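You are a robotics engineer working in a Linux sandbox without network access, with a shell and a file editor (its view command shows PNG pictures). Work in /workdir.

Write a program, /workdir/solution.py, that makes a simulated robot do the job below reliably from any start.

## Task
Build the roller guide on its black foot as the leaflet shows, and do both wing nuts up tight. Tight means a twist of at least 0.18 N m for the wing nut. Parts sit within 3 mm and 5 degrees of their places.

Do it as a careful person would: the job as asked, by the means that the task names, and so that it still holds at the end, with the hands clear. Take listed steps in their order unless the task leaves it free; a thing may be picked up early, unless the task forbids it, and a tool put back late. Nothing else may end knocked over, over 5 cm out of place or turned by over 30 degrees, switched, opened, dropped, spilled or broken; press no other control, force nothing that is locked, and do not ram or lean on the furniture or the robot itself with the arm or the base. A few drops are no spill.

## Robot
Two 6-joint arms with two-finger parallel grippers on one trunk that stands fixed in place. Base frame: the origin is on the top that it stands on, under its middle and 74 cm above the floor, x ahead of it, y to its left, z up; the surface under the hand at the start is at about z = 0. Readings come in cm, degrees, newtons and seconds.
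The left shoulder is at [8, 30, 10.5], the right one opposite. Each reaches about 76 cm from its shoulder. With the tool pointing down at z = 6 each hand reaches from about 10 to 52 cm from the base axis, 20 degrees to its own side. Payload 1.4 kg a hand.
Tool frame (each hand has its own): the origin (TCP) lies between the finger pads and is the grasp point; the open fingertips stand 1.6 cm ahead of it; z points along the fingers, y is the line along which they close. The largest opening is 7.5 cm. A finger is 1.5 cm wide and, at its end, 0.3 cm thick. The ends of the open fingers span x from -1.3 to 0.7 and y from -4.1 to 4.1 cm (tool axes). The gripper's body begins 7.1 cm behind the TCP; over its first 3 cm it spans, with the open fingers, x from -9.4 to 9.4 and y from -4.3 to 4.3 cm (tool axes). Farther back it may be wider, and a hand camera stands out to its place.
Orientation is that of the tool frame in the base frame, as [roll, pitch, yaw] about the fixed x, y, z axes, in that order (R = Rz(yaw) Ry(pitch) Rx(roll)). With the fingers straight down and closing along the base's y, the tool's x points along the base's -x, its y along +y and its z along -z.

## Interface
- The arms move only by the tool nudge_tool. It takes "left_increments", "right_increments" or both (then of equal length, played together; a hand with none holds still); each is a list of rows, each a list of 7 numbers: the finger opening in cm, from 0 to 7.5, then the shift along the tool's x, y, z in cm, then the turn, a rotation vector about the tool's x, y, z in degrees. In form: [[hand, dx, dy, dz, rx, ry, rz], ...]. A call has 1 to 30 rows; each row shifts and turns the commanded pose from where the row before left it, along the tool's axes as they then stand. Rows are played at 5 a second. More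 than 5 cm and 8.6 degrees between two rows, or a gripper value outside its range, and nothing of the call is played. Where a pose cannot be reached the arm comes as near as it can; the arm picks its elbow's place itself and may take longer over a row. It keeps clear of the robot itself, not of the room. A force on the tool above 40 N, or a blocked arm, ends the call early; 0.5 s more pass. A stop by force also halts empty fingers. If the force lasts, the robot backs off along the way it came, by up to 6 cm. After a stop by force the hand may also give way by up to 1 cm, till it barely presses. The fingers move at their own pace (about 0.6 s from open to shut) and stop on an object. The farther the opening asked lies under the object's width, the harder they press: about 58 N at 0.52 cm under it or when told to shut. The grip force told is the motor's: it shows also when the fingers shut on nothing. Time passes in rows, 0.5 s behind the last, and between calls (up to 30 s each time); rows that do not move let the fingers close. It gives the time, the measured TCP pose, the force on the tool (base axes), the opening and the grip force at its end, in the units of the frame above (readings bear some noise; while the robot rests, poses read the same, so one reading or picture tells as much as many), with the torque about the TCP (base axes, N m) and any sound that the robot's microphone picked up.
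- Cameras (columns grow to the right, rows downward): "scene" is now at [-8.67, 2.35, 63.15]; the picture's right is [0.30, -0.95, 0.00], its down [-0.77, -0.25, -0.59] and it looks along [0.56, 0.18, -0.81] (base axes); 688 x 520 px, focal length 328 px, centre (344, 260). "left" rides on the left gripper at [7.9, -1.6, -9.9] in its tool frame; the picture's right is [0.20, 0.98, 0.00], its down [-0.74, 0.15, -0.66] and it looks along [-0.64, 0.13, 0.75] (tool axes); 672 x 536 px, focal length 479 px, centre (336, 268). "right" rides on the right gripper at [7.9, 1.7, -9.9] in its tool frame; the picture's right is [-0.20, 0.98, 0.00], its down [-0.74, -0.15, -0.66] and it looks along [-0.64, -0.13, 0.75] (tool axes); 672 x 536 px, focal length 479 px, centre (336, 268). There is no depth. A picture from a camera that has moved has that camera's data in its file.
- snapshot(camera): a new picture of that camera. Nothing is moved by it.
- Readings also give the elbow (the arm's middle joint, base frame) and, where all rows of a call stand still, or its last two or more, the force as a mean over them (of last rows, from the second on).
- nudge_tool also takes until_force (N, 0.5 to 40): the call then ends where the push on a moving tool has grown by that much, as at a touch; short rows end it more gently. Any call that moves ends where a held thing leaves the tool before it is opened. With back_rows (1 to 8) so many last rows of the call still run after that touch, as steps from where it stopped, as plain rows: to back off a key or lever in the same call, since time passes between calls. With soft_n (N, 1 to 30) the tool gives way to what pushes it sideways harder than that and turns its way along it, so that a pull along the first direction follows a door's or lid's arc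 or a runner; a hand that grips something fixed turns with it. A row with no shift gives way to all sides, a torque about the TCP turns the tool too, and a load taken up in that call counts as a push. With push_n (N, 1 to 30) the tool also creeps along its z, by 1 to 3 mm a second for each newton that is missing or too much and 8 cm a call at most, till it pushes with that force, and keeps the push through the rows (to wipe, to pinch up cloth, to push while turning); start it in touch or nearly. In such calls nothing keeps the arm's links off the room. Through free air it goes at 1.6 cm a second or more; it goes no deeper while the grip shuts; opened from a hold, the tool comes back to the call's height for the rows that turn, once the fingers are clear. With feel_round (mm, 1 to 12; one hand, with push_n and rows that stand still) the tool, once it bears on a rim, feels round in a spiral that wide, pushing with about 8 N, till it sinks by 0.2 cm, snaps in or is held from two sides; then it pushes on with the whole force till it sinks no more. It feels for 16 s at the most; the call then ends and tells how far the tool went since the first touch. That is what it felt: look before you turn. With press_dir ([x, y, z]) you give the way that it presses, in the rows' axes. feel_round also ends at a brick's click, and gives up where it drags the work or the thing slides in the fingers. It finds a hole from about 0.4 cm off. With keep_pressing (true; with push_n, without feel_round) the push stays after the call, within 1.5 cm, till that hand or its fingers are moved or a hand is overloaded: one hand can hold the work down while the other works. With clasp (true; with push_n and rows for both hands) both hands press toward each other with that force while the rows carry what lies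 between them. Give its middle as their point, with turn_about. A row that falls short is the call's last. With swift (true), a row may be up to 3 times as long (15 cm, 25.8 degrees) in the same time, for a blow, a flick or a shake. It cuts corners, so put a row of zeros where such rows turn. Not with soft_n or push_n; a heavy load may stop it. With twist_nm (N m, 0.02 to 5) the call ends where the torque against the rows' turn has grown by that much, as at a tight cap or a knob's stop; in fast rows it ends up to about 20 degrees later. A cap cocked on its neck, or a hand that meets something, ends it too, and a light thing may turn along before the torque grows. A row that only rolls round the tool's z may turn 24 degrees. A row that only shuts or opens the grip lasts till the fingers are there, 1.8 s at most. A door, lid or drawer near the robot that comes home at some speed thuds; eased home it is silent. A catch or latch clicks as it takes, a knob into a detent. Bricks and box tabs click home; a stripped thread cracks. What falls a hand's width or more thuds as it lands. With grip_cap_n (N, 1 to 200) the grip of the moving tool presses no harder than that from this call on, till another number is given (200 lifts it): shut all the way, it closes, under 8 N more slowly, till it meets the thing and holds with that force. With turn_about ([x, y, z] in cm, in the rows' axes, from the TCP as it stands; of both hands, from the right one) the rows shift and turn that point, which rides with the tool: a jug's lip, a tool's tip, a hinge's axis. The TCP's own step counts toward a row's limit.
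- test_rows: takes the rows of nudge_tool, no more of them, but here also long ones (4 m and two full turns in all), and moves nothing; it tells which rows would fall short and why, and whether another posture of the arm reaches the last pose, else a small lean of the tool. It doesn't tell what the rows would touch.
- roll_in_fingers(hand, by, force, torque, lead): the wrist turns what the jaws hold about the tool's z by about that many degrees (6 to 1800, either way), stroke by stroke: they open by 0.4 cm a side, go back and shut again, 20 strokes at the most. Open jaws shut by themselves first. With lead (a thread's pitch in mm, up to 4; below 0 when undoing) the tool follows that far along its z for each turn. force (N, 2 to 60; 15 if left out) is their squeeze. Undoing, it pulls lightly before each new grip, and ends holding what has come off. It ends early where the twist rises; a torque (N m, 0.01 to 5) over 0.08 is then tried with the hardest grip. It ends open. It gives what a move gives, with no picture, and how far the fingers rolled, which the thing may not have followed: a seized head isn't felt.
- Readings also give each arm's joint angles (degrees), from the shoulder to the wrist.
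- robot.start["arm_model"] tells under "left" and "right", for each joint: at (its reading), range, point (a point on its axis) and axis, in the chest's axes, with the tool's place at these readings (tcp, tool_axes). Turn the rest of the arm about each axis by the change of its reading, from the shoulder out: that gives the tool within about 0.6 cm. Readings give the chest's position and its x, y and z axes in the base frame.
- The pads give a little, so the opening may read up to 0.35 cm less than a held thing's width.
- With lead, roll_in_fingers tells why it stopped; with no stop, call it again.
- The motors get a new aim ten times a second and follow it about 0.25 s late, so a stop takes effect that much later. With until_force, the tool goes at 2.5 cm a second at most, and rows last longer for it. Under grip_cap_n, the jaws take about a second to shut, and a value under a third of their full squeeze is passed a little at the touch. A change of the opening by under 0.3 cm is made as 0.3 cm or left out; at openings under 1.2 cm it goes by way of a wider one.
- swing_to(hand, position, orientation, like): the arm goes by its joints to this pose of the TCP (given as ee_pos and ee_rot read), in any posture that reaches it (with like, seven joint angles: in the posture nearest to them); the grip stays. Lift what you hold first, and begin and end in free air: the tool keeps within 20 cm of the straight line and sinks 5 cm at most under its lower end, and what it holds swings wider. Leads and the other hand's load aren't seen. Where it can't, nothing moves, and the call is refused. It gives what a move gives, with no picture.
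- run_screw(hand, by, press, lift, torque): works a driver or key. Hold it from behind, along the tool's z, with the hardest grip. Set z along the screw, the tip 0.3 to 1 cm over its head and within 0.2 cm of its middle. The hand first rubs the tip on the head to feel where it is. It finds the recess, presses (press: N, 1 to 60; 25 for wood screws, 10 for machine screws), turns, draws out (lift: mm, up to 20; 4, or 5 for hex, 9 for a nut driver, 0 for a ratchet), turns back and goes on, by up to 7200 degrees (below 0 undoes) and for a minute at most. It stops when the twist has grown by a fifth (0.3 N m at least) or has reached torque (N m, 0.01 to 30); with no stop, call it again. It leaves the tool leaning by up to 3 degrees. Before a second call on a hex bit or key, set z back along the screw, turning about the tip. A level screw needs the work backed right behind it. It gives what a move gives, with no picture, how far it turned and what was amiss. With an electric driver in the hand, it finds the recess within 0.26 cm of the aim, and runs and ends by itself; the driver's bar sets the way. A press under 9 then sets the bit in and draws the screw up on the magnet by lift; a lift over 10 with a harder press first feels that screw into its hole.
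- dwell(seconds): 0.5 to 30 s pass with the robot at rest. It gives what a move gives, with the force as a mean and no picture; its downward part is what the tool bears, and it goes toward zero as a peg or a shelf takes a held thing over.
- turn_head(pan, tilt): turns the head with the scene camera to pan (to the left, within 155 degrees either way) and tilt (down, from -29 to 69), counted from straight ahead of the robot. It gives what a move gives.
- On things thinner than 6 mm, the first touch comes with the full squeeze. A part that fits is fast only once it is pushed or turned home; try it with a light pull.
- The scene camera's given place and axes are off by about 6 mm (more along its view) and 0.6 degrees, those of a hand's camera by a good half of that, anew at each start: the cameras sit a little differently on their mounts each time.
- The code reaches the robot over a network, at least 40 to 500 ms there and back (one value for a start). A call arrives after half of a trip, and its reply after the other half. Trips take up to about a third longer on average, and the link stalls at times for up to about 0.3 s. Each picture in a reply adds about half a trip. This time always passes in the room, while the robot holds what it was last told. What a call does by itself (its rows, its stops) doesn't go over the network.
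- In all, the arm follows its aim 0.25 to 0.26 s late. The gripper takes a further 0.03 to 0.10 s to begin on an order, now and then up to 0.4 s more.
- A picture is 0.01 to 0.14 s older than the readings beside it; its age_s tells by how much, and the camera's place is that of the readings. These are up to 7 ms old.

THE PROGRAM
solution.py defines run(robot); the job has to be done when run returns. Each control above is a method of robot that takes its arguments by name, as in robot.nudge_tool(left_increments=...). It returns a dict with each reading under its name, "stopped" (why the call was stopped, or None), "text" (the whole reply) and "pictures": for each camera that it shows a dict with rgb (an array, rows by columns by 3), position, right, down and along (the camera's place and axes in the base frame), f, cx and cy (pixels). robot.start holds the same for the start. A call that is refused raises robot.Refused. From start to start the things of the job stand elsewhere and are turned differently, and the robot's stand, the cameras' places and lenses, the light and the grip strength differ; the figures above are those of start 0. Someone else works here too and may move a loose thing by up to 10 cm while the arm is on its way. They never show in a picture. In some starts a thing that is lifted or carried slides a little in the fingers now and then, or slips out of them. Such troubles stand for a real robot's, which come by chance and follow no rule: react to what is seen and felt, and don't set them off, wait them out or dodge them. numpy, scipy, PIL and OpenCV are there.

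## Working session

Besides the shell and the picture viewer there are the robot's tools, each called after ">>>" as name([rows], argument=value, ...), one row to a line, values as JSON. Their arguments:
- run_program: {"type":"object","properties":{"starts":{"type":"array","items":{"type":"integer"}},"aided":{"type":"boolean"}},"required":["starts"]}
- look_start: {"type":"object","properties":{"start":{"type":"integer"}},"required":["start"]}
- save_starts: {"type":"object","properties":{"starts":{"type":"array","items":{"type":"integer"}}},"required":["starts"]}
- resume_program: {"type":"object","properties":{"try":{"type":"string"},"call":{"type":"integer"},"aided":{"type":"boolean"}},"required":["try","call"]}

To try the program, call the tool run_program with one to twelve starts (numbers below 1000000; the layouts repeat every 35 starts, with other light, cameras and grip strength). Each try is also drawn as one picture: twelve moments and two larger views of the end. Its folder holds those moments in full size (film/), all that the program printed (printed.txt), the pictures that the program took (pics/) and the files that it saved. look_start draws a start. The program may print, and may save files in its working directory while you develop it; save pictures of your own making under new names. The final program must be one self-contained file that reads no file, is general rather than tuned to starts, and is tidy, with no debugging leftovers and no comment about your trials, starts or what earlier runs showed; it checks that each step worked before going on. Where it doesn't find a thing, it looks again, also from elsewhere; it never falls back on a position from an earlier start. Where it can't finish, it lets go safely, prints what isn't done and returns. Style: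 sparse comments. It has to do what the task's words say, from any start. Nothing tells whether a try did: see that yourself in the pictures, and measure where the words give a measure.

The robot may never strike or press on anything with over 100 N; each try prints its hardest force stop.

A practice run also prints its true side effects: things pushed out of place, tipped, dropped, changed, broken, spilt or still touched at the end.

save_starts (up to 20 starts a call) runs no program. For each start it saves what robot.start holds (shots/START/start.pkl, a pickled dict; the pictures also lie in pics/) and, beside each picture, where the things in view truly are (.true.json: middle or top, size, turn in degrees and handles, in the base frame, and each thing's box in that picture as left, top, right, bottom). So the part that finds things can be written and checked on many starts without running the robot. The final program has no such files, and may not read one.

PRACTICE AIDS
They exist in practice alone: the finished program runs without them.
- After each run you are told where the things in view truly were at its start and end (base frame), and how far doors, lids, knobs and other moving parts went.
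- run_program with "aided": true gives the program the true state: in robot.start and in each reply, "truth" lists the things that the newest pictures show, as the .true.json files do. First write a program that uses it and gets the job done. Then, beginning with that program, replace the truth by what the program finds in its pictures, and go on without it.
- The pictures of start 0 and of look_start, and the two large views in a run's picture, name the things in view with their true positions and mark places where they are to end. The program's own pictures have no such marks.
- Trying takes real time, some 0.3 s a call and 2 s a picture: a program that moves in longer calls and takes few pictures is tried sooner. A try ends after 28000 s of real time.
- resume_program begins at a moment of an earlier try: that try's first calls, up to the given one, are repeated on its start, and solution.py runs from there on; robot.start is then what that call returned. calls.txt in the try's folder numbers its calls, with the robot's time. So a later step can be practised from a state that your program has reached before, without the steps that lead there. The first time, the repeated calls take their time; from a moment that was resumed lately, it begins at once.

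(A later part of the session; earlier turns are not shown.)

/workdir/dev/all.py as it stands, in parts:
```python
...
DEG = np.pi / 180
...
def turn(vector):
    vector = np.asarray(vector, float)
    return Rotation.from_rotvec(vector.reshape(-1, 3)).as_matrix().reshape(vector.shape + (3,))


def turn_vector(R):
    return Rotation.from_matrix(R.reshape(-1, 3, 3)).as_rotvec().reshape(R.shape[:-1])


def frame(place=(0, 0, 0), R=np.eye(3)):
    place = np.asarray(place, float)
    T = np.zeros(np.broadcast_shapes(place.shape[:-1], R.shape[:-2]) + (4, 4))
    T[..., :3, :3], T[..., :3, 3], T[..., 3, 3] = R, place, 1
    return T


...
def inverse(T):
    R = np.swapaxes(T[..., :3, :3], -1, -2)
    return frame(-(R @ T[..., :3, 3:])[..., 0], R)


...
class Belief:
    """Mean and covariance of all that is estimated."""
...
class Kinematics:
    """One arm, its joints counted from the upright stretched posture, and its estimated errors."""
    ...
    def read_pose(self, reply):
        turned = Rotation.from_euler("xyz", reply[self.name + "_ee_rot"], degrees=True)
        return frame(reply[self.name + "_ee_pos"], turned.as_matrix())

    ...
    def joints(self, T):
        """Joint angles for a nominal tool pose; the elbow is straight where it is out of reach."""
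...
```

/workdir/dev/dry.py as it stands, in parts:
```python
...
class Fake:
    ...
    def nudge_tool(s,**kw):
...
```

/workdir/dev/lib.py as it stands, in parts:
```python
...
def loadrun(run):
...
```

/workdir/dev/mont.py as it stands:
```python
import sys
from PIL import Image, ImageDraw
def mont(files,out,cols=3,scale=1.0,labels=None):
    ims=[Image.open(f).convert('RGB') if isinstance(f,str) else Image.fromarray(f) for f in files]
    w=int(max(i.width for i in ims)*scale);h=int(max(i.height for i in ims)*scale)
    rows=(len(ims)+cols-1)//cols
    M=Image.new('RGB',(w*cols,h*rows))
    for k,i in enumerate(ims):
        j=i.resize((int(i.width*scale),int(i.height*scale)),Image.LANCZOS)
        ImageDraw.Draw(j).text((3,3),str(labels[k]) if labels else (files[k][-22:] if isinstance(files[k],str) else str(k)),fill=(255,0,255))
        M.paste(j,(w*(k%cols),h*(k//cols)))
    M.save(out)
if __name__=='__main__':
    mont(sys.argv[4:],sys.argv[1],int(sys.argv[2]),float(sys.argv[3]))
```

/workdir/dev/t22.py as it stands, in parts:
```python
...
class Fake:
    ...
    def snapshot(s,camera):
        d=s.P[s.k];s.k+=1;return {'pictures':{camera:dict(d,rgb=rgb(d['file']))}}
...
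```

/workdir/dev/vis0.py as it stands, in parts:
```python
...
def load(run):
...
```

```bash
cd /workdir/dev/src; sed -n 291,540p k_job.py; cat ../debug.py ../harness.py
```

```text
        """How the held part is best turned as it goes to its seat, or None."""
        part, foot = arm.load, self.foot.pose()
        grasp = inverse(part.local())
        if seat.kind == "nut":
            stroke = self.stroke(arm, foot, seat.x, [tool_pitch(grasp)], 0.15)
            return stroke and stroke.low + np.pi - tool_yaw(grasp) - heading(foot)
        goals = seat_poses(foot, seat)
        k, _ = cheapest(arm, putting(goals, grasp), part.width + 1.4, self.obstacles(arm), 0.1, self.doubt)
        return None if k is None else heading(inverse(foot) @ goals[k])

    def insert(self, arm, seat):
        part, spin = arm.load, self.spin_for(arm, seat)
        part.failures += 1
        if spin is None or part.failures > 4:
            self.put_aside(arm)
            raise Setback(f"the {part.kind} has to be taken anew")

        def holes():
            return apply(part.local(), spots)

        def place():
            return (inverse(self.seat_pose(seat, spin, 0)) @ part.pose())[:3, 3]

        def hover(height):
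            return arm.lowered(arm.reach(self.seat_pose(seat, spin, seat.mouth) @ inverse(part.local())), holes(), height)

        def sink(height, pace):
            self.move(arm, arm.lowered(arm.q, holes(), height), pace)

        def check():
            view = self.look(arm)
            self.check_load(arm, view)
            self.check_foot(view)
            for pin in self.pins(seat):
                self.track(view, pin)
            say('   miss', self.miss(part, seat))

        spots, side = np.outer(STUDS if seat.kind == "rail" else (0,), X), 0
        for pin in self.pins(seat):
            pin.loosen(slack(0.01, 0, 0.8))
        self.travel(arm, arm.reach(self.seat_pose(seat, spin, max(seat.top + 1.8, OVER_PINS)) @ inverse(part.local())))
        for offset in OFFSETS:
            check()
            if place()[2] > seat.top + 4:
                self.move(arm, hover(seat.top + 3.5), 1.5)
            arm.edge_to(hover(seat.top + 1.3))
            check()
            if place()[2] < seat.top + 0.5:
                continue
            goals = apply(self.seat_pose(seat, spin, seat.mouth), spots)
            arm.aim_at(holes(), goals + np.r_[offset * (side, 1), 0] @ turn(-tool_yaw(arm.pose()) * Z), 0.06)
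            sink(max(seat.mouth - 0.9, seat.release), 0.3)
            say('sunk', offset * (side, 1), self.miss(part, seat), arm.force)
            if seat.kind == "nut":
                return self.start_nut(arm, seat)
            if place()[2] < seat.mouth - 0.45:
                sink(seat.release - 0.1, 0.3)
                check()
                if place()[2] < seat.release + 0.4 and norm(place()[:2]) < 0.45:
                    break
            # A part that seems to stop too high is farther out than it seems.
            side = side or (-1 if place()[2] > seat.mouth - 0.08 else 1)
            sink(seat.top + 1.3, 0.8)
        else:
            raise Setback(f"the {part.kind} did not go on")
        self.leave(arm, seat, inverse(self.foot.pose()) @ self.seat_pose(seat, spin, seat.rest),
                   slack(0.06, 0.03, 1.2 if seat.kind == "axle" else 0.5, 0.5 * (seat.kind == "rail")))
        self.rise(arm, 4)
        self.confirm(arm, part)

    def leave(self, arm, seat, pose, sigmas):
        part = self.let_go(arm, pose, sigmas, self.foot)
        part.seat = seat
        self.built.append(part)

    def confirm(self, arm, part):
        """See that a part has come to rest at its seat; one that hangs higher up is loose again."""
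        others = self.viewpoints(arm, part.middle(), 2)
        while True:
            view = self.look(arm)
            self.check_foot(view)
            fit = self.track(view, part, slack(0.05, 1.3, 3))
            truly(self, part)
            if fit.score > 0.5 and abs(part.local()[2, 3] - part.seat.rest) < 0.3:
                return
            q = next(others, None)
            if q is None:
                self.built.remove(part)
                raise (Setback if fit.score > 0.5 else Lost)(f"the {part.kind} is not at its seat")
            self.travel(arm, q, OPEN)

    # ------------------------------------------------------------ wing nuts

    def workable(self, foot, least):
        return all(any(self.stroke(arm, foot, x, least=least) for arm in self.arms) for x in STUDS)

    def make_room(self):
        """Where a nut could not be turned, slide the foot by its rail to the nearest place where both can."""
        foot, rail = self.foot.pose(), next(part for part in self.built if part.kind == "rail")
        if self.workable(foot, 0.4):
            return
        around = self.obstacles(None, self.foot, *self.built)
        around = around[(around[:, 2] < 8) & (norm(around - foot[:3, 3]) < 32)]
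        obstacles = {arm: self.obstacles(arm, self.foot, *self.built) for arm in self.arms}
        moves = np.mgrid[-18:19:1.5, -18:19:1.5, 0:1, 0:1, 0:1, -45 * DEG:46 * DEG:15 * DEG].reshape(6, -1).T
        studs = apply(foot @ small(moves), np.outer(STUDS, X))
        reach = np.min([np.abs(norm((studs - arm.base)[..., :2]) - 29) for arm in self.arms], 0)
        moves = moves[np.all((reach < 11) & (norm(studs) > 17), 1)]
        for move in sorted(moves, key=lambda move: norm(move * (1, 1, 0, 0, 0, 10))):
            way = foot @ small(np.outer(np.linspace(0, 1, 9), move))
            gaps = (np.abs(apply(inverse(way), around)[..., :2]) - (9, 4)).max(2).min(1, initial=9)
            if gaps.min() > min(gaps[0] - 0.1, 1.5) and self.workable(way[-1], 0.7):
                transfer = best_transfer([(*choice, TILTS) for choice in self.choices()], "rail", rail.pose(),
                                         way[-1:] @ rail.local(), obstacles, self.doubt)
                if transfer:
                    return self.slide(rail, transfer, way)
        raise Lost("there is no room to turn the nuts")

    def slide(self, rail, transfer, way):
        arm = transfer.arm
        say('slide', way[0, :2, 3], way[-1, :2, 3], (heading(way[-1]) - heading(way[0])) / DEG, *show(transfer))
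        self.ready(arm, rail)
        self.hover(rail, transfer)
        self.check_foot(self.look(arm))
        self.clasp(rail, transfer)
        grasp = inverse(self.foot.pose()) @ arm.pose()
        try:
            self.move(arm, arm.line(*raised(way[1:], -0.3) @ grasp), 0.6)
        finally:
            foot = arm.pose() @ inverse(grasp)
            self.foot.reset(standing(*foot[:2, 3], 0, heading(foot)), slack(0.4, yaw=3))
        self.recover()
        self.confirm(arm, rail)

    def start_nut(self, arm, seat):
        """Give a nut that has been set on its stud its first half turn."""
        nut = arm.load
        spin = heading(inverse(self.foot.pose()) @ nut.pose())
        poses = self.foot.pose() @ standing(seat.x, 0, 6.25) @ hinge(2, spin - np.linspace(0, np.pi, 27)[1:])
        if not arm.play(arm.lead(arm.reach(poses @ inverse(nut.local())))):
            raise Setback(f"the {arm.name} arm was stopped: {arm.stopped}")
        say('started', self.miss(nut, seat), arm.force, arm.torque)
        self.leave(arm, seat, standing(seat.x, 0, 6.45, heading(inverse(self.foot.pose()) @ nut.pose())),
                   slack(0.03, 0.12, 1.0, 8))
        nut.turned, nut.tight = np.pi, False
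        self.untested.append(nut)

    def screw(self, nut):
        """Turn a nut down half a turn at a time, till it is tight. If it moved much, both are tried again."""
        x, turned = nut.seat.x, nut.turned
        strokes = [(cost, arm, self.stroke(arm, self.foot.pose(), x, least=0.2)) for arm, cost in self.choices()]
        strokes = [(cost - stroke.ease, arm, stroke) for cost, arm, stroke in strokes if stroke]
        if not strokes:
            self.make_room()
            raise Setback("the nut could not be turned where it was")
        _, arm, stroke = min(strokes, key=lambda entry: entry[0])
        self.ready(arm, nut)
        for _ in range(24):
            if self.half_turn(arm, nut, stroke):
                break
        else:
            raise Setback("the nut does not get tight")
        self.rise(arm, 2.5)
        nut.tight = True
        self.untested.remove(nut)
        if nut.turned - turned > 70 * DEG:
            self.untested = [part for part in self.built if part.kind == "nut" and part is not nut] + [nut]

    def half_turn(self, arm, nut, stroke):
        """Take a nut by its wings and turn it as far as the wrist goes. True if it got tight."""
        def way(height, yaws):
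            return turning(arm, self.foot.pose(), nut.seat.x, height, np.asarray(yaws), stroke.tilt)

        def start():
            return min(stroke.low + 25 * DEG + (heading(nut.pose()) - stroke.low - 25 * DEG) % np.pi, stroke.high)

        def yaw():
            return stroke.low + np.pi / 2 + wrap(tool_yaw(arm.pose()) - stroke.low - np.pi / 2)

        height = max(nut.local()[2, 3], 6.0) + 0.15
        if norm(apply(arm.pose(), PAD[None])[0] - nut.middle()) > 1.5:
            self.travel(arm, way(height + 2.0, start()), NUT_OPENING)
            self.check_foot(self.look(arm))
        elif arm.grip != NUT_OPENING:
            arm.set_grip(NUT_OPENING)
        self.move(arm, way(height + 0.5, np.linspace(yaw(), start(), 20)), 3.0)
        view = self.look(arm)
        self.check_foot(view)
        self.track(view, nut, slack(0.02, 0.15, 1, 20))
        truly(self, nut)
        self.move(arm, way(height, [start()]), 0.4)
        arm.set_grip(0)
        say('stroke %.1f' % (nut.turned / np.pi), 'z', nut.local()[2, 3], 'from', (start() - stroke.low) / DEG, 'w', arm.opening,
            'pad', apply(inverse(self.foot.pose()) @ arm.pose(), PAD[None])[0] - (nut.seat.x, 0, 0))
        if arm.opening < 0.8:
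            self.built.remove(nut)
            self.untested.remove(nut)
            raise Lost("the nut is not on its stud")
        before, foot, tight = yaw(), heading(self.foot.pose()), False
        if nut.turned > 8.5 * np.pi or nut.local()[2, 3] < 6.12:
            tight = self.tighten(arm, way(height, np.arange(before, stroke.low - DEG, -4 * DEG)))
        else:
            arm.play(arm.lead(way(height - 0.1, np.linspace(before, stroke.low, int((before - stroke.low) / (7 * DEG)) + 2)[1:])))
            say('   wound', arm.force, arm.torque)
        angle = before - yaw() - wrap(foot - heading(self.foot.pose()))
        nut.turned += angle
        nut.origin = nut.origin @ standing(0, 0, -0.05 * angle / np.pi * (not tight), -angle)
        nut.loosen(slack(0.005, 0.01, 0.1, 5))
        self.foot.loosen(slack(0.08, 0, 0, 0.8))
        arm.set_grip(NUT_OPENING)
        return tight

    def tighten(self, arm, path):
        """Turn by small steps, pressing the foot down so that it does not turn along. True at full twist."""
        aims, log, tight = path + arm.pushing(path, PAD, PRESS), [], False
        for rows in np.array_split(aims, (len(aims) + 3) // 4):
            if not arm.play(rows):
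                raise Setback(f"the {arm.name} arm was stopped: {arm.stopped}")
            twist = arm.torque[2]
            log.append('%.2f' % twist)
            if twist > 0.35:
                before = heading(self.foot.pose())
                self.track(self.look(arm), self.foot, NUDGE, SHOVE, wary=True)
                log.append('(%.1f)' % (wrap(before - heading(self.foot.pose())) / DEG))
                tight = twist > TWIST or wrap(before - heading(self.foot.pose())) > 3 * DEG
                if tight:
                    break
        say('   tight' if tight else '   gentle', *log, arm.force)
        arm.relax()
        return tight


def run(robot):
    job = Job(robot)
    for stage in (job.build, job.stand_clear):
        try:
            stage()
        except (Setback, robot.Refused) as setback:
            print("Gave up:", setback)
    left = [f"fit a {seat.kind}" for seat in job.vacant()] + ["make sure that a nut is tight"] * len(job.untested)
    print("Not done: " + ", ".join(left) if left else "The guide is built and both nuts are tight.")
def note(body, fit, before, drifted):
    d = gap(body.local(), before)
    say('   see', '%s %.2f/%d/%.1f' % (body.kind, fit.score, fit.length, fit.surprise), np.r_[d[:3] * 10, d[3:] / DEG].round(1), 'DRIFT %.2f' % np.ravel(drifted)[0] if drifted is not None else '')
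def show(t):
    return ['none'] if not t else [t.arm.name, 'cost %.1f tilt %.0f' % (t.cost, np.arccos(np.clip(-t.grasp[2, 2], -1, 1)) / DEG), 'goal', t.goal[:3, 3]]
NAMES = {'guide foot': 'foot', 'steel axle': 'axle', 'thrust washer': 'washer', 'bronze bush': 'bush', 'guide roller': 'roller', 'spacer': 'spacer', 'top rail': 'rail', 'wing nut': 'nut'}
def truly(job, part):
    T = PROXY.truth or []
    f = [t for t in T if t['name'] == 'guide foot']
    if f:
        F = standing(*f[0]['centre'][:2], 0, f[0]['yaw'] * DEG); F = nearest_twin(F, job.foot.pose())
        c = [(apply(inverse(F), np.array([t['centre']]))[0], t) for t in T if NAMES.get(t['name']) == part.kind]
        c = [(p, t) for p, t in c if norm(p[:2] - part.local()[:2, 3]) < 2.5]
        say('TRUE', part.kind, *['%s tilt %s yaw %s' % (p.round(2), t['tilt'], t['yaw']) for p, t in c], 'foot', f[0]['centre'][:2], f[0]['yaw'])
def _miss(job, b, seat):
    P = inverse(job.seat_pose(seat, 0, 0)) @ b.pose(); return np.r_[P[:3, 3] * 10, P[:2, 2] / DEG].round(1)
Job.miss = _miss


# ======== development harness
import pickle as _pickle, sys as _sys, types as _types, traceback as _tb, time as _time, os as _os
np.set_printoptions(precision=3, suppress=True, linewidth=200)
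_mod = _types.ModuleType('job'); _sys.modules['job'] = _mod
for _k, _v in list(globals().items()):
    if isinstance(_v, type) and _v.__module__ == __name__:
        _v.__module__ = 'job'; setattr(_mod, _k, _v)
LOG = []
class Proxy:
    def __init__(s, robot):
        s.robot, s.start, s.Refused, s.n, s.truth, s.time = robot, robot.start, robot.Refused, 0, robot.start.get('truth'), robot.start.get('time', 0)
        s.rec('start', {}, robot.start)
    def rec(s, name, kw, r):
        d = {k: v for k, v in r.items() if k != 'pictures'}
        d['pictures'] = {c: {a: b for a, b in p.items() if a != 'rgb'} for c, p in r.get('pictures', {}).items()}
        d['call'], d['kw'], d['n'] = name, kw, s.n
        LOG.append(d)
        if r.get('truth'): s.truth = r['truth']
        s.time = r.get('time', s.time); s.text = r.get('text')
        if r.get('stopped'): say('STOP', r['stopped'][:90])
    def __getattr__(s, name):
        def call(**kw):
            s.n += 1
            try: r = getattr(s.robot, name)(**kw)
            except s.Refused as e:
                LOG.append(dict(call=name, kw=kw, n=s.n, refused=str(e), pictures={})); say('REFUSED', name, e); raise
            s.rec(name, kw, r)
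            return r
        return call
PROXY = None
def say(*a):
    a = ['%3d %4.0f' % (PROXY.n, PROXY.time) if PROXY else ''] + [('%.2f' % x if isinstance(x, float) else x) for x in a]
    with open('say.txt', 'a') as f: print(*a, file=f)
    if a[1] in ('cpu',): print(*a)
class _P(_pickle.Pickler):
    def persistent_id(s, o): return 'robot' if isinstance(o, Proxy) else None
class _U(_pickle.Unpickler):
    def persistent_load(s, k): return PROXY
def keep(job):
    with open('state%03d.pkl' % PROXY.n, 'wb') as f: _P(f).dump(job)
def restore(path):
    with open(path, 'rb') as f: j = _U(f).load()
    for b, s in zip(j.built, SEATS): b.seat = getattr(b, 'seat', None) or s
    for b in j.bodies: b.tight = getattr(b, 'tight', False); b.seat = getattr(b, 'seat', None)
    j.untested = getattr(j, 'untested', [])
    for a in j.arms: a.note(PROXY.last); a.aim = None
    return j
def resumed(robot):
    import glob
    robot.last = robot.start
    if 'left_ee_pos' not in robot.start: robot.last = robot.dwell(seconds=0.5)
    return restore(RESUME)
if 'RESUME' in globals(): _Job, Job = Job, resumed
_main = run
def run(robot):
    global PROXY
    PROXY = Proxy(robot); t = _time.process_time()
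    try: _main(PROXY)
    except Exception: _tb.print_exc(file=_sys.stdout)
    finally:
        _pickle.dump(LOG, open('log.pkl', 'wb')); say('cpu', _time.process_time() - t)
```

```bash
cd /workdir/dev; cat t49.py; cat t48.py; cat t46.py; cat lib.py; cat dry.py
```

```text
from lib import *
rows=[]
for s in map(int,sys.argv[2:]):
    run=f'/workdir/runs/{sys.argv[1]}_start{s}'; L,P=loadrun(run); A={h:Kinematics(L[0],h,Belief()) for h in('left','right')}
    for p in P:
        h=p['hand']
        if h=='scene' or not p['rd'] or h+'_ee_pos' not in p['rd']: continue
        a=A[h]; axes=np.array([p['right'],p['down'],p['along']]).T; q=a.joints(frame(p['position'],turn(turn_vector(axes)))@inverse(a.nominal_mount)); q0=a.joints(a.read_pose(p['rd']))
        d=(q-q0)/DEG; rows.append(abs(d).max())
        if abs(d).max()>.25: print(s,p['n'],p['rd']['call'],(q/DEG).round(),d.round(1),p.get('age_s'),len(p['rd']['kw'].get(h+'_increments',[])))
print(np.percentile(rows,[50,75,90,95,99]),len(rows))
"""t48.py run n...: expected outlines over the pictures taken at those calls"""
from replay import *
import replay
run=sys.argv[1]; ns=list(map(int,sys.argv[2:]))
R=Replay(run,max(ns)+1); replay.PROXY=R; replay.say=lambda *a:None
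import lib; lib.Outline=Outline
_look=Bench.look; fs=[]
def look(self,arm):
    v=_look(self,arm)
    if R.n in ns:
        st=self.belief.mean; items=[(b.shape,v.relative(b)(st),v.screens(b,self.bodies)) for b in self.bodies]
        items=[i for i in items if Outline(v,*i).length>10]
        im=draw(v,items,1.3,(0,0,*v.size)); f=f'/tmp/v{R.n}.png'; Image.fromarray(im).save(f); fs.append(f)
        print(R.n,(arm.q/DEG).round(),arm.pose()[:3,3].round(1)); pickle.dump(dumps((self,arm,v)),open(f'/tmp/v{R.n}.pkl','wb'))
    return v
Bench.look=look
j=Job(R)
try: j.build()
except (End,Setback) as e: pass
mont('/tmp/m.png',2,1,fs) if 0 else os.system('python mont.py /tmp/m.png 2 1 '+' '.join(fs))
from t41 import *
s,n=map(int,sys.argv[1:3]); L=pickle.load(open(f'/workdir/runs/022_start{s}/log.pkl','rb')); a=A['left']
d=L[n]; p=next(x for x in L[n-1::-1] if 'left_ee_pos' in x); print({k:v for k,v in d.items() if k not in('truth','kw') and 'right' not in k and k!='text'}); print(p['time'],p['left_ee_pos'])
T=a.read_pose(p)
for r in d['kw']['left_increments']:
    T=T@small(np.array(r[1:])*np.repeat([1,DEG],3)); print(T[:3,3].round(1),(a.joints(T)/DEG).round(1))
print([(t['name'],t['centre']) for t in d['truth']])
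import glob,sys,pickle,json
sys.path.insert(0,'/workdir/dev')
from mont import mont
from PIL import Image
exec(compile(''.join(open(f).read() for f in sorted(glob.glob('/workdir/dev/src/*.py'))),'/workdir/dev/all.py','exec'))
open('/workdir/dev/all.py','w').write(''.join(open(f).read() for f in sorted(glob.glob('/workdir/dev/src/*.py'))))
np.set_printoptions(precision=3,suppress=True,linewidth=200)
def rgb(f): return np.array(Image.open(f).convert('RGB'))
def start(s): return pickle.load(open(f'/workdir/shots/{s}/start.pkl','rb'))
def loadrun(run):
    L=pickle.load(open(run+'/log.pkl','rb')); fs=sorted((f for f in glob.glob(run+'/pics/*.png') if '/000_' not in f),key=lambda f:int(f.split('/')[-1].split('_')[0]))
    for h,p in L[0]['pictures'].items(): p['rgb']=rgb(f'{run}/pics/000_{h}.png')
    out=[];last=None;k=0
    for d in L[1:]:
        if d['pictures']:
            (h,pd),=d['pictures'].items(); out.append(dict(pd,file=fs[k],hand=h,rd=last,n=d['n'],truth=d.get('truth')));k+=1
        else:last=d
    return L,out
def pic(d): return Picture(dict(d,rgb=rgb(d['file'])))
def draw(picture,items,S=3,box=None,gamma=1):
    im=(255*(picture.rgb/255)**gamma).astype(np.uint8)
    px=[(Outline(picture,sh,T,sc).pixels) for sh,T,sc in items]
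    if box is None:
        a=np.vstack(px); c=(a.min(0)+a.max(0))/2; r=(a.max(0)-a.min(0)).max()/2+12; box=np.r_[c-r,c+r]
    x0,y0,x1,y1=np.array(box).astype(int)
    im=np.pad(im,((400,400),(400,400),(0,0)))[y0+400:y1+400,x0+400:x1+400]
    if S>20:S=S/(x1-x0)
    im=cv2.resize(im,None,fx=S,fy=S,interpolation=cv2.INTER_CUBIC)
    for k,p in enumerate(px):
        for u in p: cv2.circle(im,tuple((((u-[x0,y0]+.5)*S-.5)*16).astype(int)),14,[(255,0,0),(0,255,0),(0,255,255)][k%3],-1,cv2.LINE_AA,4)
    return im
exec(open('/workdir/dev/debug.py').read())
def say(*a):print(*[('%.2f' % x if isinstance(x, float) else x) for x in a])
def keep(j):pass
PROXY=None

import types as _types
_mod = _types.ModuleType('job'); sys.modules['job'] = _mod
for _k, _v in list(globals().items()):
    if isinstance(_v, type): setattr(_mod, _k, _v)
class _U(pickle.Unpickler):
    def persistent_load(s, k): return None
def state(path): return _U(open(path,'rb')).load()
def shot(run,n): return next(d for d in loadrun(run)[1] if d['n']==n)
"""dry run: ideal perception, kinematic robot with friction play"""
import sys; sys.path.insert(0,'dev')
import lib
from t18 import *
import types, traceback
OUT=[]
def _say(*a): OUT.append(' '.join('%.2f'%x if isinstance(x,float) else str(x) for x in a))
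lib.say=_say; lib.truly=lambda *a:None
class Fake:
    class Refused(Exception):pass
    def __init__(s,st):
        s.start=st; s.k={h:Kinematics(st,h,Belief()) for h in('left','right')}
        s.C={h:k.read_pose(st) for h,k in s.k.items()}; s.q={h:k.joints(s.C[h]) for h,k in s.k.items()}
        s.w={'left':7.5,'right':7.5}; s.t=0; s.n=0; s.pics=0; s.target=0; s.twist=0
    def reply(s,short=False):
        s.n+=1; r={'stopped':None}
        if short: r['hand out of reach']=1
        for h,k in s.k.items():
            T=k.nominal(s.q[h]); r.update({h+'_ee_pos':T[:3,3],h+'_ee_rot':Rotation.from_matrix(T[:3,:3]).as_euler('xyz',degrees=True),h+'_width':s.w[h],h+'_contact_force':[0,0,0],h+'_wrist_torque':[0,0,s.twist],h+'_joint angles':[0]*7})
        return r
    def swing_to(s,hand,position,orientation,like):
        s.C[hand]=frame(position,Rotation.from_euler('xyz',orientation,degrees=True).as_matrix()); s.q[hand]=s.k[hand].joints(s.C[hand]); s.t+=1; return s.reply()
    def nudge_tool(s,**kw):
        short=False
        for h,k in s.k.items():
            for r in kw.get(h+'_increments',[]):
                assert norm(np.array(r[1:4]))<=5 and norm(np.array(r[4:]))<=8.6 and 0<=r[0]<=7.5,r
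                s.C[h]=s.C[h]@small(np.array(r[1:])*np.repeat([1,DEG],3)); a=k.joints(s.C[h]); s.t+=.2
                over=np.maximum(a-k.high,k.low-a)
                if over.max()>3*DEG or norm(gap(k.nominal(a),s.C[h])[:3])>1: short=True; _say('SHORT',(over/DEG).round(),norm(gap(k.nominal(a),s.C[h])[:3]))
                s.q[h]=s.q[h].clip(a-FRICTION_LAG,a+FRICTION_LAG).clip(k.low,k.high); s.w[h]=r[0] or s.target
        s.t+=.8; return s.reply(short)
GOODFIT=types.SimpleNamespace(score=.9,share=1,length=300)
class Dry(Job):
    def survey(s):
        for a in s.arms: s.park(a)
        if s.foot: return
        s.leaflet=s.add('leaflet',s.L,slack(.1))
        for k,P in s.T:
            if k=='foot': s.enter(Sighting(3,k,P),.1)
            else: s.add(k,P,slack(.1),trust=3)
    def look(s,arm): s.robot.pics+=1; s.robot.t+=.3
    def track(s,view,body,*d,wary=False): return GOODFIT
    def clasp(s,part,tr): s.robot.target=tr.width-.1; return Job.clasp(s,part,tr)
    def half_turn(s,arm,nut,stroke):
        s.robot.target=1.25; s.robot.twist=.6*(nut.turned>11.5*np.pi); return Job.half_turn(s,arm,nut,stroke)
def holders(s):
    out=[]
    for t in truth(s):
        if t['name']=='thrust washer' and 'b' not in out: pass
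    return out
if __name__=='__main__':
  for s in (map(int,sys.argv[1:]) if sys.argv[1:] else range(35)):
    OUT.clear(); st=start(s); r=Fake(st); t=time.time(); j=Dry(r); j.T=layout(s); j.L=find_leaflet(Picture(st['pictures']['scene']))[1]
    n={k:sum(x.kind==k for x in SEATS)-sum(x[0]==k for x in j.T) for k in GRIPS}
    res='done'; rng=np.random.default_rng(s)
    for k,v in n.items():
        for _ in range(v if k!='axle' else 0):
            while True:
                p=np.r_[rng.uniform(12,50),rng.uniform(-25,45),0]
                if min(norm(apply(P,SHAPES[q].skin)-p).min() for q,P in j.T)>3+SHAPES[k].radius and apply(inverse(j.L),p[None])[0,0]<-6 and min(norm(p-a.base) for a in j.arms)>18: break
            j.T.append((k,standing(*p,rng.uniform(0,3))))
    if n['axle']:
        j.T=[e for e in j.T if e[0]!='axle']+[('axle',standing(40+4.5*i,-30,.4)) for i in range(3)]
    try: j.build(); j.stand_clear()
    except Setback as e: res='FAIL %s'%e
    except Exception: res=traceback.format_exc()[-700:]
    open('/tmp/dry%d.txt'%s,'w').write('\n'.join(OUT))
    ev=[o[:60] for o in OUT if o.startswith(('SETB','slide','route','SHORT'))]
    print(s,res,'%.0fs sim %.0f calls %d pics %d relays %d'%(time.time()-t,r.t,r.n,r.pics,sum(o.startswith('set down') for o in OUT)),*list(dict.fromkeys(ev))[:4],sep=' | ',flush=True)
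```

```bash
cd /workdir; sed -n 1,75p runs/022_start32/say.txt | cut -c1-170
```

```text
 10   24 survey lea(64,-3)0.0 sta(69,23)0.8 boa(60,33)0.9 tra(28,-1)0.9 spa(26,-3)0.0 spa(30,0)0.0 foo(37,30)0.9 rai(49,7)0.9 rol(53,19)0.9 rol(29,-23)0.9 bus(49,23)0.9 r
 10   24 plan axle [64.952 21.233  3.1  ] left cost 2.7 tilt 40 goal [40.067 28.04   0.45 ]
 12   39    see foot 0.91/1743/3.0 [12.9  2.2 -0.   0.   0.   1.7] 
 14   43    see foot 0.94/1742/2.8 [ 1.9  1.2  0.   0.   0.  -1.6] 
 16   46    see foot 0.91/1914/3.6 [ 0.6  0.6  0.  -0.  -0.   2.7] 
 18   51    see foot 0.91/1829/2.7 [ 0.1 -0.   0.   0.   0.  -0.1] 
 20   54    see foot 0.91/1570/1.7 [ 0.2 -0.1  0.   0.   0.   0.2] 
 22   58    see foot 0.93/1639/1.8 [ 0.   0.1 -0.   0.   0.   0. ] 
 24   61    see foot 0.87/1785/3.0 [ 0.   0.2  0.  -0.  -0.   0.5] 
 26   65    see stand 0.81/409/2.1 [-4.1  5.   0.  -0.1  0.   1. ] 
 26   65    see leaflet 1.00/497/2.5 [25.7 -0.4  0.1 -0.1 -0.1  0.9] 
 26   65    see board 0.39/308/3.0 [0. 0. 0. 0. 0. 0.] 
 26   65    see axle 0.92/165/0.9 [ 0.3 -0.5  0.1  0.3  0.3  0. ] 
 26   65    see axle 0.89/194/1.2 [-0.8 -0.5 -0.   0.2 -0.4  0. ] 
 26   65    see roller 0.00/0/0.0 [0. 0. 0. 0. 0. 0.] 
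 26   65    see bush 0.00/0/0.0 [0. 0. 0. 0. 0. 0.] 
 26   65    see axle 0.96/202/2.0 [-1.4 -0.8 -0.  -0.3 -0.5  0. ] 
 26   65 replan left cost 1.3 tilt 40 goal [38.509 29.159  0.445]
 28   69    see axle 0.90/248/1.7 [ 0.   0.  -0.   0.   0.2  0. ] 
 28   69 at grasp [ 0.711  1.308 -0.635]
 29   71 shut 0.65 [-2.1   0.44  0.81]
 31   73    see axle 0.95/239/1.2 [-0.6  1.4 -0.1  0.   0.3 -0. ] 
 31   73 in hand [ 0.896 -0.194  0.035  0.021  0.379  0.057]
 33   78    see axle 0.85/239/0.7 [-0.2  0.2  0.1 -0.1 -0.1 -0. ] 
 33   78    see foot 0.90/418/1.7 [ 0.3 -0.  -0.   0.  -0.   0.1] 
 33   78    miss [ 1.6  0.5 79.3  0.5  0.6]
 35   81    see axle 0.81/240/0.4 [-0.1  0.1  0.1 -0.2 -0.3 -0. ] 
 35   81    see foot 0.87/1428/2.3 [-0.1  0.3 -0.   0.  -0.  -0.1] 
 35   81    miss [ 0.8  0.4 17.7 -0.1  0.2]
 36   84 aim 0.06 1
 37   87 sunk [-1.6 -1.3 10.2 -0.7 -0.1] [1.7 0.1 1.1]
 39   89    see axle 0.72/150/0.3 [-0.1  0.   0.1 -0.3 -0.3 -0. ] 
 39   89    see foot 0.85/1763/3.7 [ 0.1 -0.1  0.   0.  -0.  -0.2] 
 39   89    miss [-2.3 -1.8  3.9  0.4  0.7]
 42   93    see foot 0.88/933/2.1 [-0.4  0.1  0.  -0.   0.  -0. ] 
 42   93    see axle 0.85/262/0.2 [0.1 0.  0.  0.2 0.  0. ] 
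 42   93 TRUE axle [-3.55 -0.04  3.1 ] tilt 0 yaw -138.0 foot [36.9, 30.7] -33.00
 42   93 plan axle [67.549 24.016  3.099] left cost 1.2 tilt 40 goal [35.526 31.128  0.45 ]
 44   97    see stand 0.23/367/3.7 [0. 0. 0. 0. 0. 0.] 
 44   97    see board 0.62/349/3.7 [-36.1  -0.9  -0.    0.   -0.    1.1] 
 44   97    see bush 0.00/0/0.0 [0. 0. 0. 0. 0. 0.] 
 44   97    see bush 0.50/101/3.8 [0. 0. 0. 0. 0. 0.] 
 44   97    see axle 0.33/217/1.5 [0. 0. 0. 0. 0. 0.] 
 44   97 SETBACK no axle where one was expected
 44   97 plan axle [70.865 25.68   3.108] left cost 1.5 tilt 48 goal [34.899 30.52   0.45 ]
 46  101    see stand 0.88/176/7.2 [ 2.3 -0.1  0.   0.  -0.  -0.2] 
 46  101    see board 0.03/75/0.0 [0. 0. 0. 0. 0. 0.] 
 46  101    see bush 0.00/0/0.0 [0. 0. 0. 0. 0. 0.] 
 46  101    see axle 0.96/237/1.1 [0.  0.2 0.  0.1 0.  0. ] 
 46  101 replan left cost 1.5 tilt 48 goal [34.928 30.542  0.45 ]
 48  104    see axle 0.95/258/2.4 [-0.1  0.   0.   0.   0.1 -0. ] 
 48  104 at grasp [-3.541 -0.166 -1.846]
 50  107    see axle 0.87/257/3.8 [-0.1  0.1  0.1 -0.1 -0.2  0. ] 
 50  107 at grasp [ 5.548 -0.867  6.205]
 52  110    see axle 0.85/271/2.6 [-0.1  0.   0.  -0.  -0.1  0. ] 
 52  110 at grasp [ 8.758 -0.377  6.854]
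 53  113 shut 0.65 [ 5.51 -0.24  0.21]
 55  115    see axle 0.90/204/2.2 [-1.3  1.2  1.1 -0.3 -0.6  0. ] 
 55  115 in hand [ 0.501  0.263 10.806 -0.668 -1.414  0.272]
 57  119    see axle 0.89/205/1.3 [-0.7  0.2  0.1 -0.1 -0.   0. ] 
 57  119    see foot 0.24/495/1.1 [0. 0. 0. 0. 0. 0.] 
 57  119 SETBACK the foot is not where it was
 66  139 survey lea(65,-5)3.0 foo(35,31)3.0 axl(-7,58)3.0 axl(38,29)3.0 sta(69,24)0.6 axl(65,22)0.0 boa(60,33)0.7 tra(28,-1)0.9 spa(26,-3)0.0 spa(30,0)0.0 rai(49,7)0.9 sp
 68  156    see axle 0.95/227/0.9 [-1.   0.4  0.  -1.1 -2.6 -0. ] DRIFT 0.12
 68  156    see foot 0.88/694/1.4 [ 0.4  0.4 -0.  -0.  -0.   0.1] 
 68  156    miss [ 2.2  0.6 73.2  1.4  2. ]
 70  160    see axle 0.83/228/0.7 [-0.5  0.2  0.1  0.4  1.2  0. ] 
 70  160    see foot 0.83/2088/3.4 [ 0.2 -0.6  0.  -0.   0.  -0. ] 
 70  160    miss [ 0.6  1.8 17.5 -1.2 -1.4]
 74  169 aim 0.03 4
 75  172 sunk [ 0.3  0.7  8.2 -2.2 -1.9] [-2.4  1.1 -1.5]
 77  173    see axle 0.86/132/0.2 [ 0.  -0.  -0.  -0.  -0.1 -0. ] 
 77  173    see foot 0.83/2382/3.5 [-0.   0.4 -0.   0.  -0.  -0.1] 
 77  173    miss [-0.5 -0.4  3.8 -0.1  0. ]
 80  178    see foot 0.84/1536/2.1 [-0.2 -0.4  0.   0.   0.   0.1] 
```

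```bash
cd /workdir/dev; export OMP_NUM_THREADS=1; cat > t50.py <<'E'
from lib import *
run=sys.argv[1]; L,P=loadrun(run); A={h:Kinematics(L[0],h,Belief()) for h in('left','right')}; a=A['left']
for n in map(int,sys.argv[2:]):
    print('----')
    for d in L[n-2:n+3]:
        if d['pictures']:
            p=d['pictures'].get('left')
            if not p: continue
            axes=np.array([p['right'],p['down'],p['along']]).T; q=a.joints(frame(p['position'],turn(turn_vector(axes)))@inverse(a.nominal_mount))
            print(d['n'],'snap',(q/DEG).round(1),{k:v for k,v in p.items() if k not in('right','down','along','position','f','cx','cy')},[k for k in d if k not in('pictures','kw')], d.get('time'))
        elif 'left_ee_pos' in d:
            print(d['n'],d['call'],(a.joints(a.read_pose(d))/DEG).round(1),d['time'],len(d['kw'].get('left_increments',[])),d['left_contact_force'],d['stopped'])
E
python t50.py ../runs/022_start32 26 44 57 82; python t46.py 32 43 | cut -c1-600
```

```text
----
24 snap [ 20.4   8.1  86.7  91.   24.5 101.1] {'age_s': 0.099} ['stopped', 'text', 'taken', 'truth', 'call', 'n'] None
25 nudge_tool [-6.7 41.5 43.7 47.2  7.5  6.7] 65.2 14 [0.1, -0.6, 1.7] None
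26 snap [-6.7 41.9 43.  47.6  7.3  6.8] {'age_s': 0.12} ['stopped', 'text', 'taken', 'truth', 'call', 'n'] None
27 nudge_tool [-6.8 40.2 58.1 34.3  6.7  5.5] 69.2 7 [-2.0, 0.4, 1.9] None
28 snap [-6.8 40.6 57.4 34.7  6.6  5.6] {'age_s': 0.109} ['stopped', 'text', 'taken', 'truth', 'call', 'n'] None
----
42 snap [ -0.5 -17.6 118.2  32.7   3.2   2.1] {'age_s': 0.105} ['stopped', 'text', 'taken', 'truth', 'call', 'n'] None
43 nudge_tool [-6.1 49.2 31.1 51.9 -2.5 -5.3] 97.4 11 [-4.8, 1.2, -2.7] None
44 snap [-6.1 49.9 30.1 53.3 -2.6 -5.2] {'age_s': 0.1} ['stopped', 'text', 'taken', 'truth', 'call', 'n'] None
45 nudge_tool [-3.3 53.7 25.2 46.2 -0.9 -3. ] 100.8 4 [-1.2, -0.1, -0.5] None
46 snap [-3.3 54.5 23.8 47.  -1.  -2.9] {'age_s': 0.114} ['stopped', 'text', 'taken', 'truth', 'call', 'n'] None
----
55 snap [-3.2 58.9 19.6 48.3 -1.  -2.6] {'age_s': 0.105} ['stopped', 'text', 'taken', 'truth', 'call', 'n'] None
56 nudge_tool [ -1.  -30.9 122.3  38.   -7.5  -9.1] 119.4 14 [4.7, -0.1, 3.5] None
57 snap [ -1.  -30.6 121.7  37.3  -7.5  -9. ] {'age_s': 0.101} ['stopped', 'text', 'taken', 'truth', 'call', 'n'] None
58 nudge_tool [114.4   9.5  60.4  89.7  -1.   -1. ] 127.2 29 [0.7, 0.1, 0.1] None
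59 turn_head [114.5   9.8  60.3  89.8  -0.6  -1. ] 129.6 0 [2.3, -2.2, -1.3] None
----
80 snap [ -0.8 -27.5 127.4  30.   -6.7  -9.2] {'age_s': 0.124} ['stopped', 'text', 'taken', 'truth', 'call', 'n'] None
81 nudge_tool [ -8.2  51.9  25.7  51.4 -14.1 -17. ] 182.8 13 [-13.3, 2.7, -4.5] None
82 snap [ -8.2  52.6  24.8  52.3 -14.1 -16.9] {'age_s': 0.111} ['stopped', 'text', 'taken', 'truth', 'call', 'n'] None
83 nudge_tool [ 26.8 -31.7  76.4  98.6   0.3   0.9] 189.2 19 [1.3, -1.1, 3.9] None
84 nudge_tool [114.9   9.8  60.5  89.8  -0.5  -0.5] 194.0 19 [3.1, -3.6, -3.0] None
{'stopped': None, 'time': 97.4, 'left_ee_pos': [67.39, 23.74, 12.69], 'left_ee_rot': [-176.6, 47.8, -178.2], 'left_contact_force': [-4.8, 1.2, -2.7], 'left_wrist_torque': [0.04, -0.05, -0.05], 'left_width': 2.45, 'left_grasp_force': 0.0, 'left_joint angles': [6.1, 49.3, 0.0, 44.5, 38.4, 92.5, 5.3], 'left_elbow': [27.9, 27.7, 27.69], "left joints allow a turn about the tool's z of": [120.0, -110.0], 'chest position': [0.0, -0.0, 10.52], 'chest axes': [[1.0, 0.0, 0.0], [0.0, 1.0, 0.0], [0.0, 0.0, 1.0]], 'head pan, tilt': [-45.0, 55.0], 'pictures': {}, 'call': 'nudge_tool', 'n': 43}
93.2 [39.14, 28.93, 11.36]
[40.7 28.8 11.3] [ -1.2 -13.3 114.3  33.6   2.2   1.3]
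[43.6 28.5 12.7] [ -1.7  -7.1 106.2  35.5   1.6   0.6]
[46.6 28.1 13.8] [-2.2 -0.8 97.9 37.5  1.1 -0.1]
[49.7 27.7 14.5] [-2.8  5.8 89.3 39.5  0.5 -0.8]
[52.9 27.2 15. ] [-3.3 12.6 80.2 41.7 -0.  -1.6]
[56.1 26.6 15.1] [-3.9 19.8 70.8 43.9 -0.6 -2.4]
[59.2 25.9 14.8] [-4.5 27.3 60.9 46.3 -1.3 -3.2]
[62.3 25.2 13.9] [-5.2 35.2 50.5 48.7 -1.9 -4.1]
[65.1 24.3 12.6] [-5.9 43.6 39.5 51.2 -2.6 -5.1]
[66.6 23.8 11.6] [-6.3 48.9 32.7 52.8 -3.1 -5.6]
[67.2 23.5 11.1] [-6.5 51.1 29.9 53.4 -3.3 -5.9]
[('guide foot', [36.9, 30.7, 3.4]), ('steel axle', [72.1, 26.2, 3.1]), ('thrust washer', [61.4, 38.9, 1.9]), ('bronze bush', [61.3, 16.5, 1.4]), ('guide roller', [52.3, 19.8, 1.3]), ('steel axle', [68.2, 23.9, 3.1]), ('thrust washer', [57.8, 35.4, 1.9]), ('bronze bush', [74.4, 34.4, 1.4]), ('guide roller', [28.5, -23.2, 1.3]), ('steel axle', [39.9, 28.8, 3.1]), ('thrust washer', [54.3, 31.9, 1.9]), ('bronze bush', [48.7, 23.0, 1.4]), ('guide roller', [25.4, 9.7, 1.3]), ('top rail', [49.1, 7.7, 0.6]), ('spacer', [21.9, 18.6, 1.6]), ('spacer', [16.9, -3.1, 1.6])]
```

```bash
cd /workdir/dev; export OMP_NUM_THREADS=1; ls ../runs | tail -30 | tr '\n' ' '; for s in 2 9 28 32 0 4; do python t49.py 022 $s | tail -1; done; python - <<'E'
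from lib import *
for s in (2,9,28,32,0,4):
    L=pickle.load(open(f'/workdir/runs/022_start{s}/log.pkl','rb'))
    dt=[];ages=[]
    for a,b in zip(L[1:],L[2:]):
        if a['call']=='nudge_tool' and b['call']=='nudge_tool' and 'time' in b:
            n=len(next(iter(b['kw'].values()))); 
            if n>1: dt.append(b['time']-a['time']-.2*n)
    ages=[p['age_s'] for d in L[1:] for p in d['pictures'].values()]
    print(s,np.percentile(dt,[5,25,50]),np.percentile(ages,[5,50,95]),L[-1].get('time'),len(L))
E
```

```text
012_start15 013_start15 014_start15 015_start15 016_start15 017_start15 018_start0 018_start10 018_start21 018_start28 019_start9 021_start15 021_start2 021_start9 022_start0 022_start10 022_start15 022_start17 022_start2 022_start21 022_start28 022_start3 022_start32 022_start33 022_start4 022_start9 023_start2 023_start5 023_start6 023_start9 [0.273 0.369 0.53  0.692 0.952] 201
[0.194 0.544 0.887 0.946 1.007] 178
[0.2   0.352 0.592 0.767 2.015] 208
[0.323 0.667 0.956 1.224 1.4  ] 88
[0.135 0.243 0.53  0.647 0.966] 79
[0.138 0.217 0.514 0.864 0.999] 133
2 [0.5 0.6 0.6] [0.023 0.038 0.054] 1368.7 811
9 [0.7 0.7 0.8] [0.022 0.036 0.051] 1330.8 720
28 [0.8 0.9 0.9] [0.014 0.028 0.044] 1590.2 798
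32 [0.9 0.9 1. ] [0.1   0.115 0.13 ] None 288
0 [0.9 0.9 0.9] [0.015 0.032 0.044] 507.4 270
4 [0.5 0.6 0.6] [0.016 0.033 0.046] None 418
```

```bash
cd /workdir/dev; export OMP_NUM_THREADS=1; time SRC=/workdir/dev/src_v3 python t48.py /workdir/runs/022_start32 44 46 57 82
```

```text
44 [-6. 50. 30. 53. -3. -5.] [65.9 24.1 10. ]
46 [-3. 54. 24. 47. -1. -3.] [69.4 25.7 11. ]
57 [ -1. -31. 122.  37.  -7.  -9.] [34.1 30.6 12.2]
82 [ -8.  53.  25.  52. -14. -17.] [67.1 23.4 11.1]
real	0m32.816s
user	0m32.396s
sys	0m0.489s
```

View /tmp/m.png

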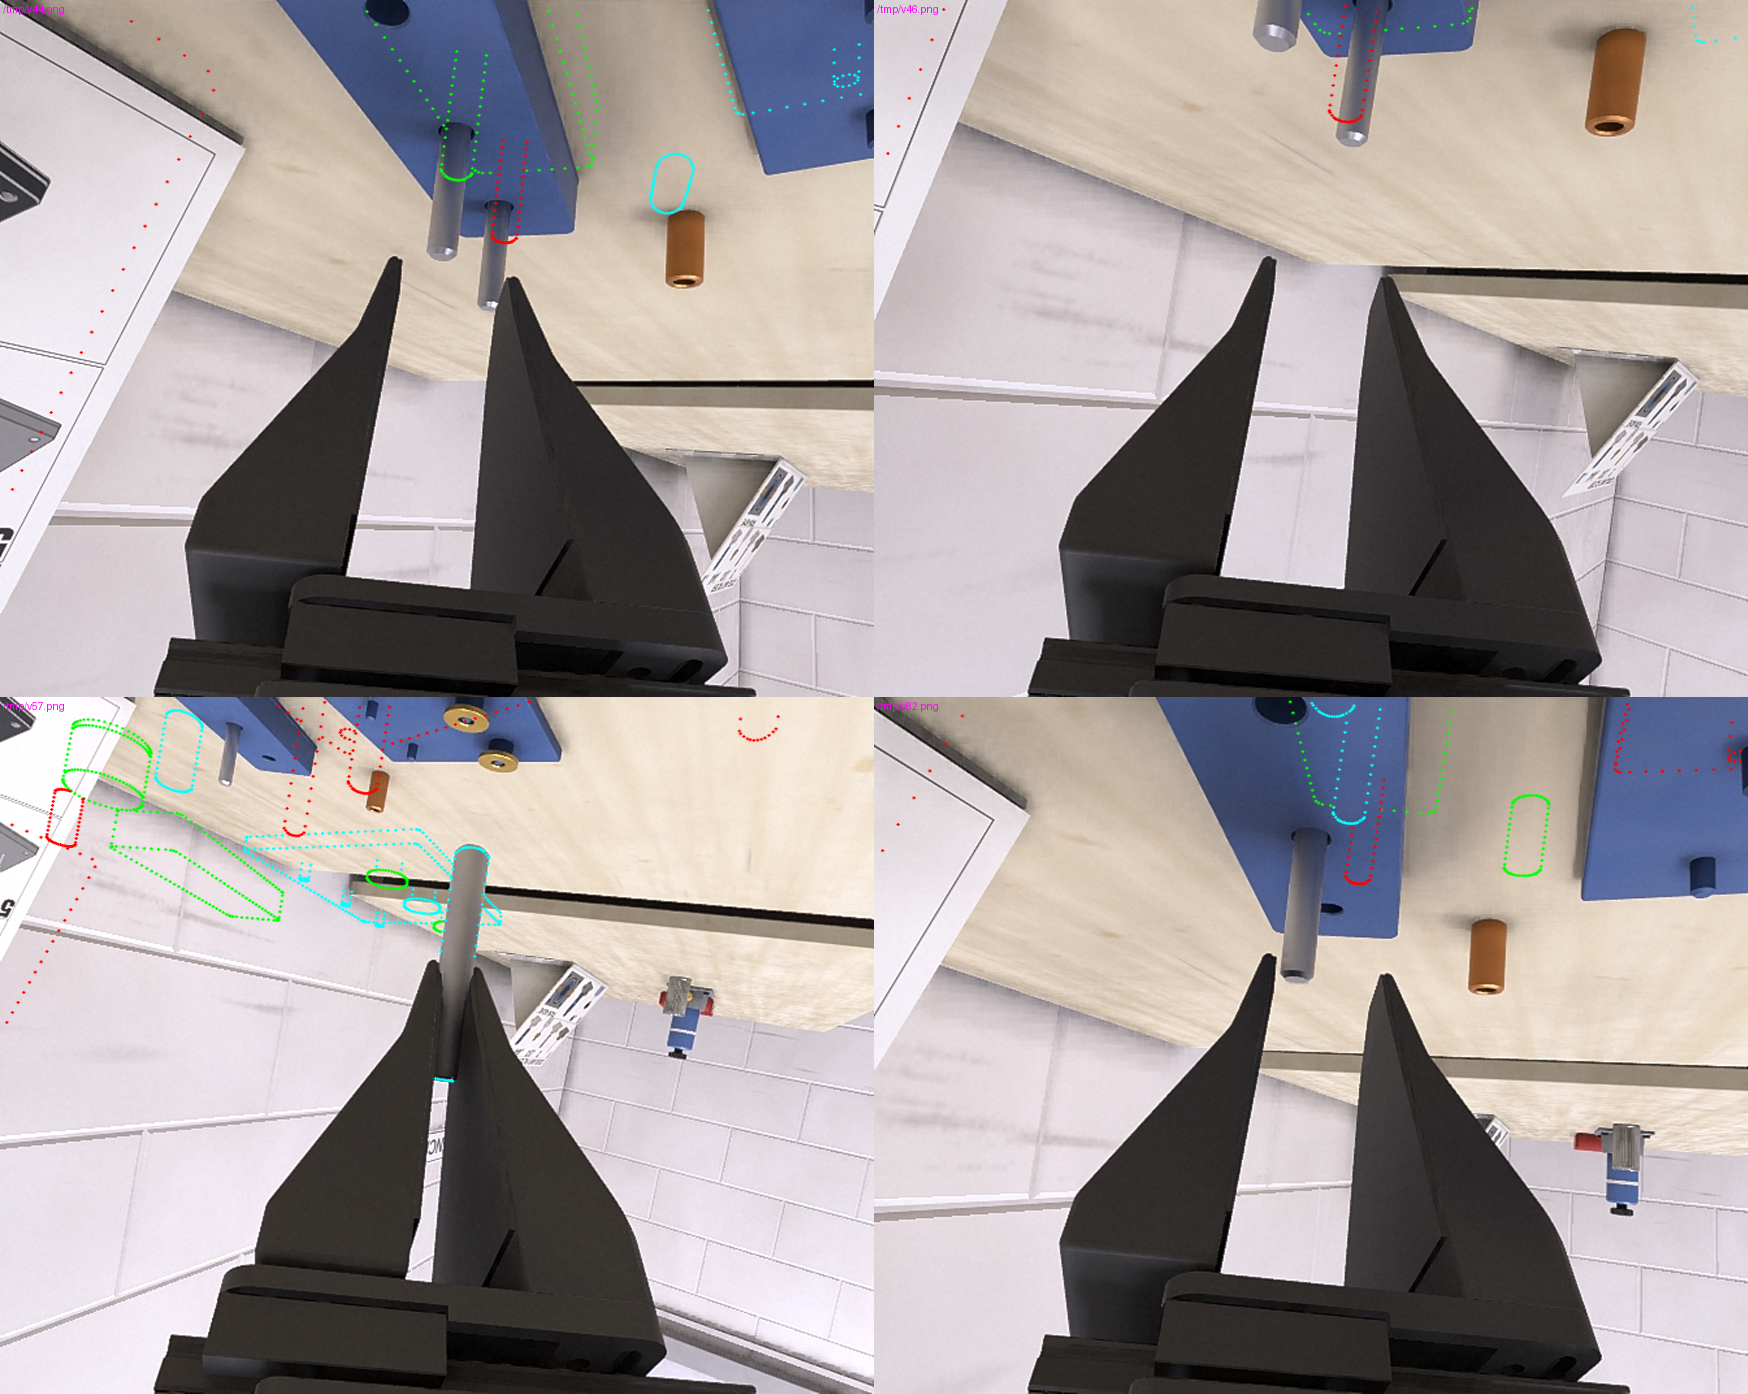

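```bash
cd /workdir; sed -n 38,48p runs/022_start32/calls.txt | cut -c1-150; cat > solution.py <<'E'
import pickle, numpy as np
def run(robot):
    L=pickle.load(open('/workdir/runs/022_start32/log.pkl','rb'))
    out=[]
    def snap():
        r=robot.snapshot(camera='left'); p=r['pictures']['left']; out.append(p); print('snap',np.round(p['position'],2),np.round(p['along'],3),p['age_s'],r.get('taken'))
    r=robot.nudge_tool(**L[43]['kw']); print(r['time'],r['left_joint angles'])
    snap(); snap(); snap()
    r=robot.dwell(seconds=1); print(r['time'],r['left_joint angles'])
    snap()
    pickle.dump(out,open('out.pkl','wb'))
E
```

```text
38 88.9 s nudge_tool
39 89.4 s snapshot
40 91.2 s nudge_tool
41 93.2 s nudge_tool
42 93.7 s snapshot
43 97.4 s nudge_tool
44 97.8 s snapshot
45 100.8 s nudge_tool
46 101.2 s snapshot
47 104.2 s nudge_tool
48 104.6 s snapshot
```

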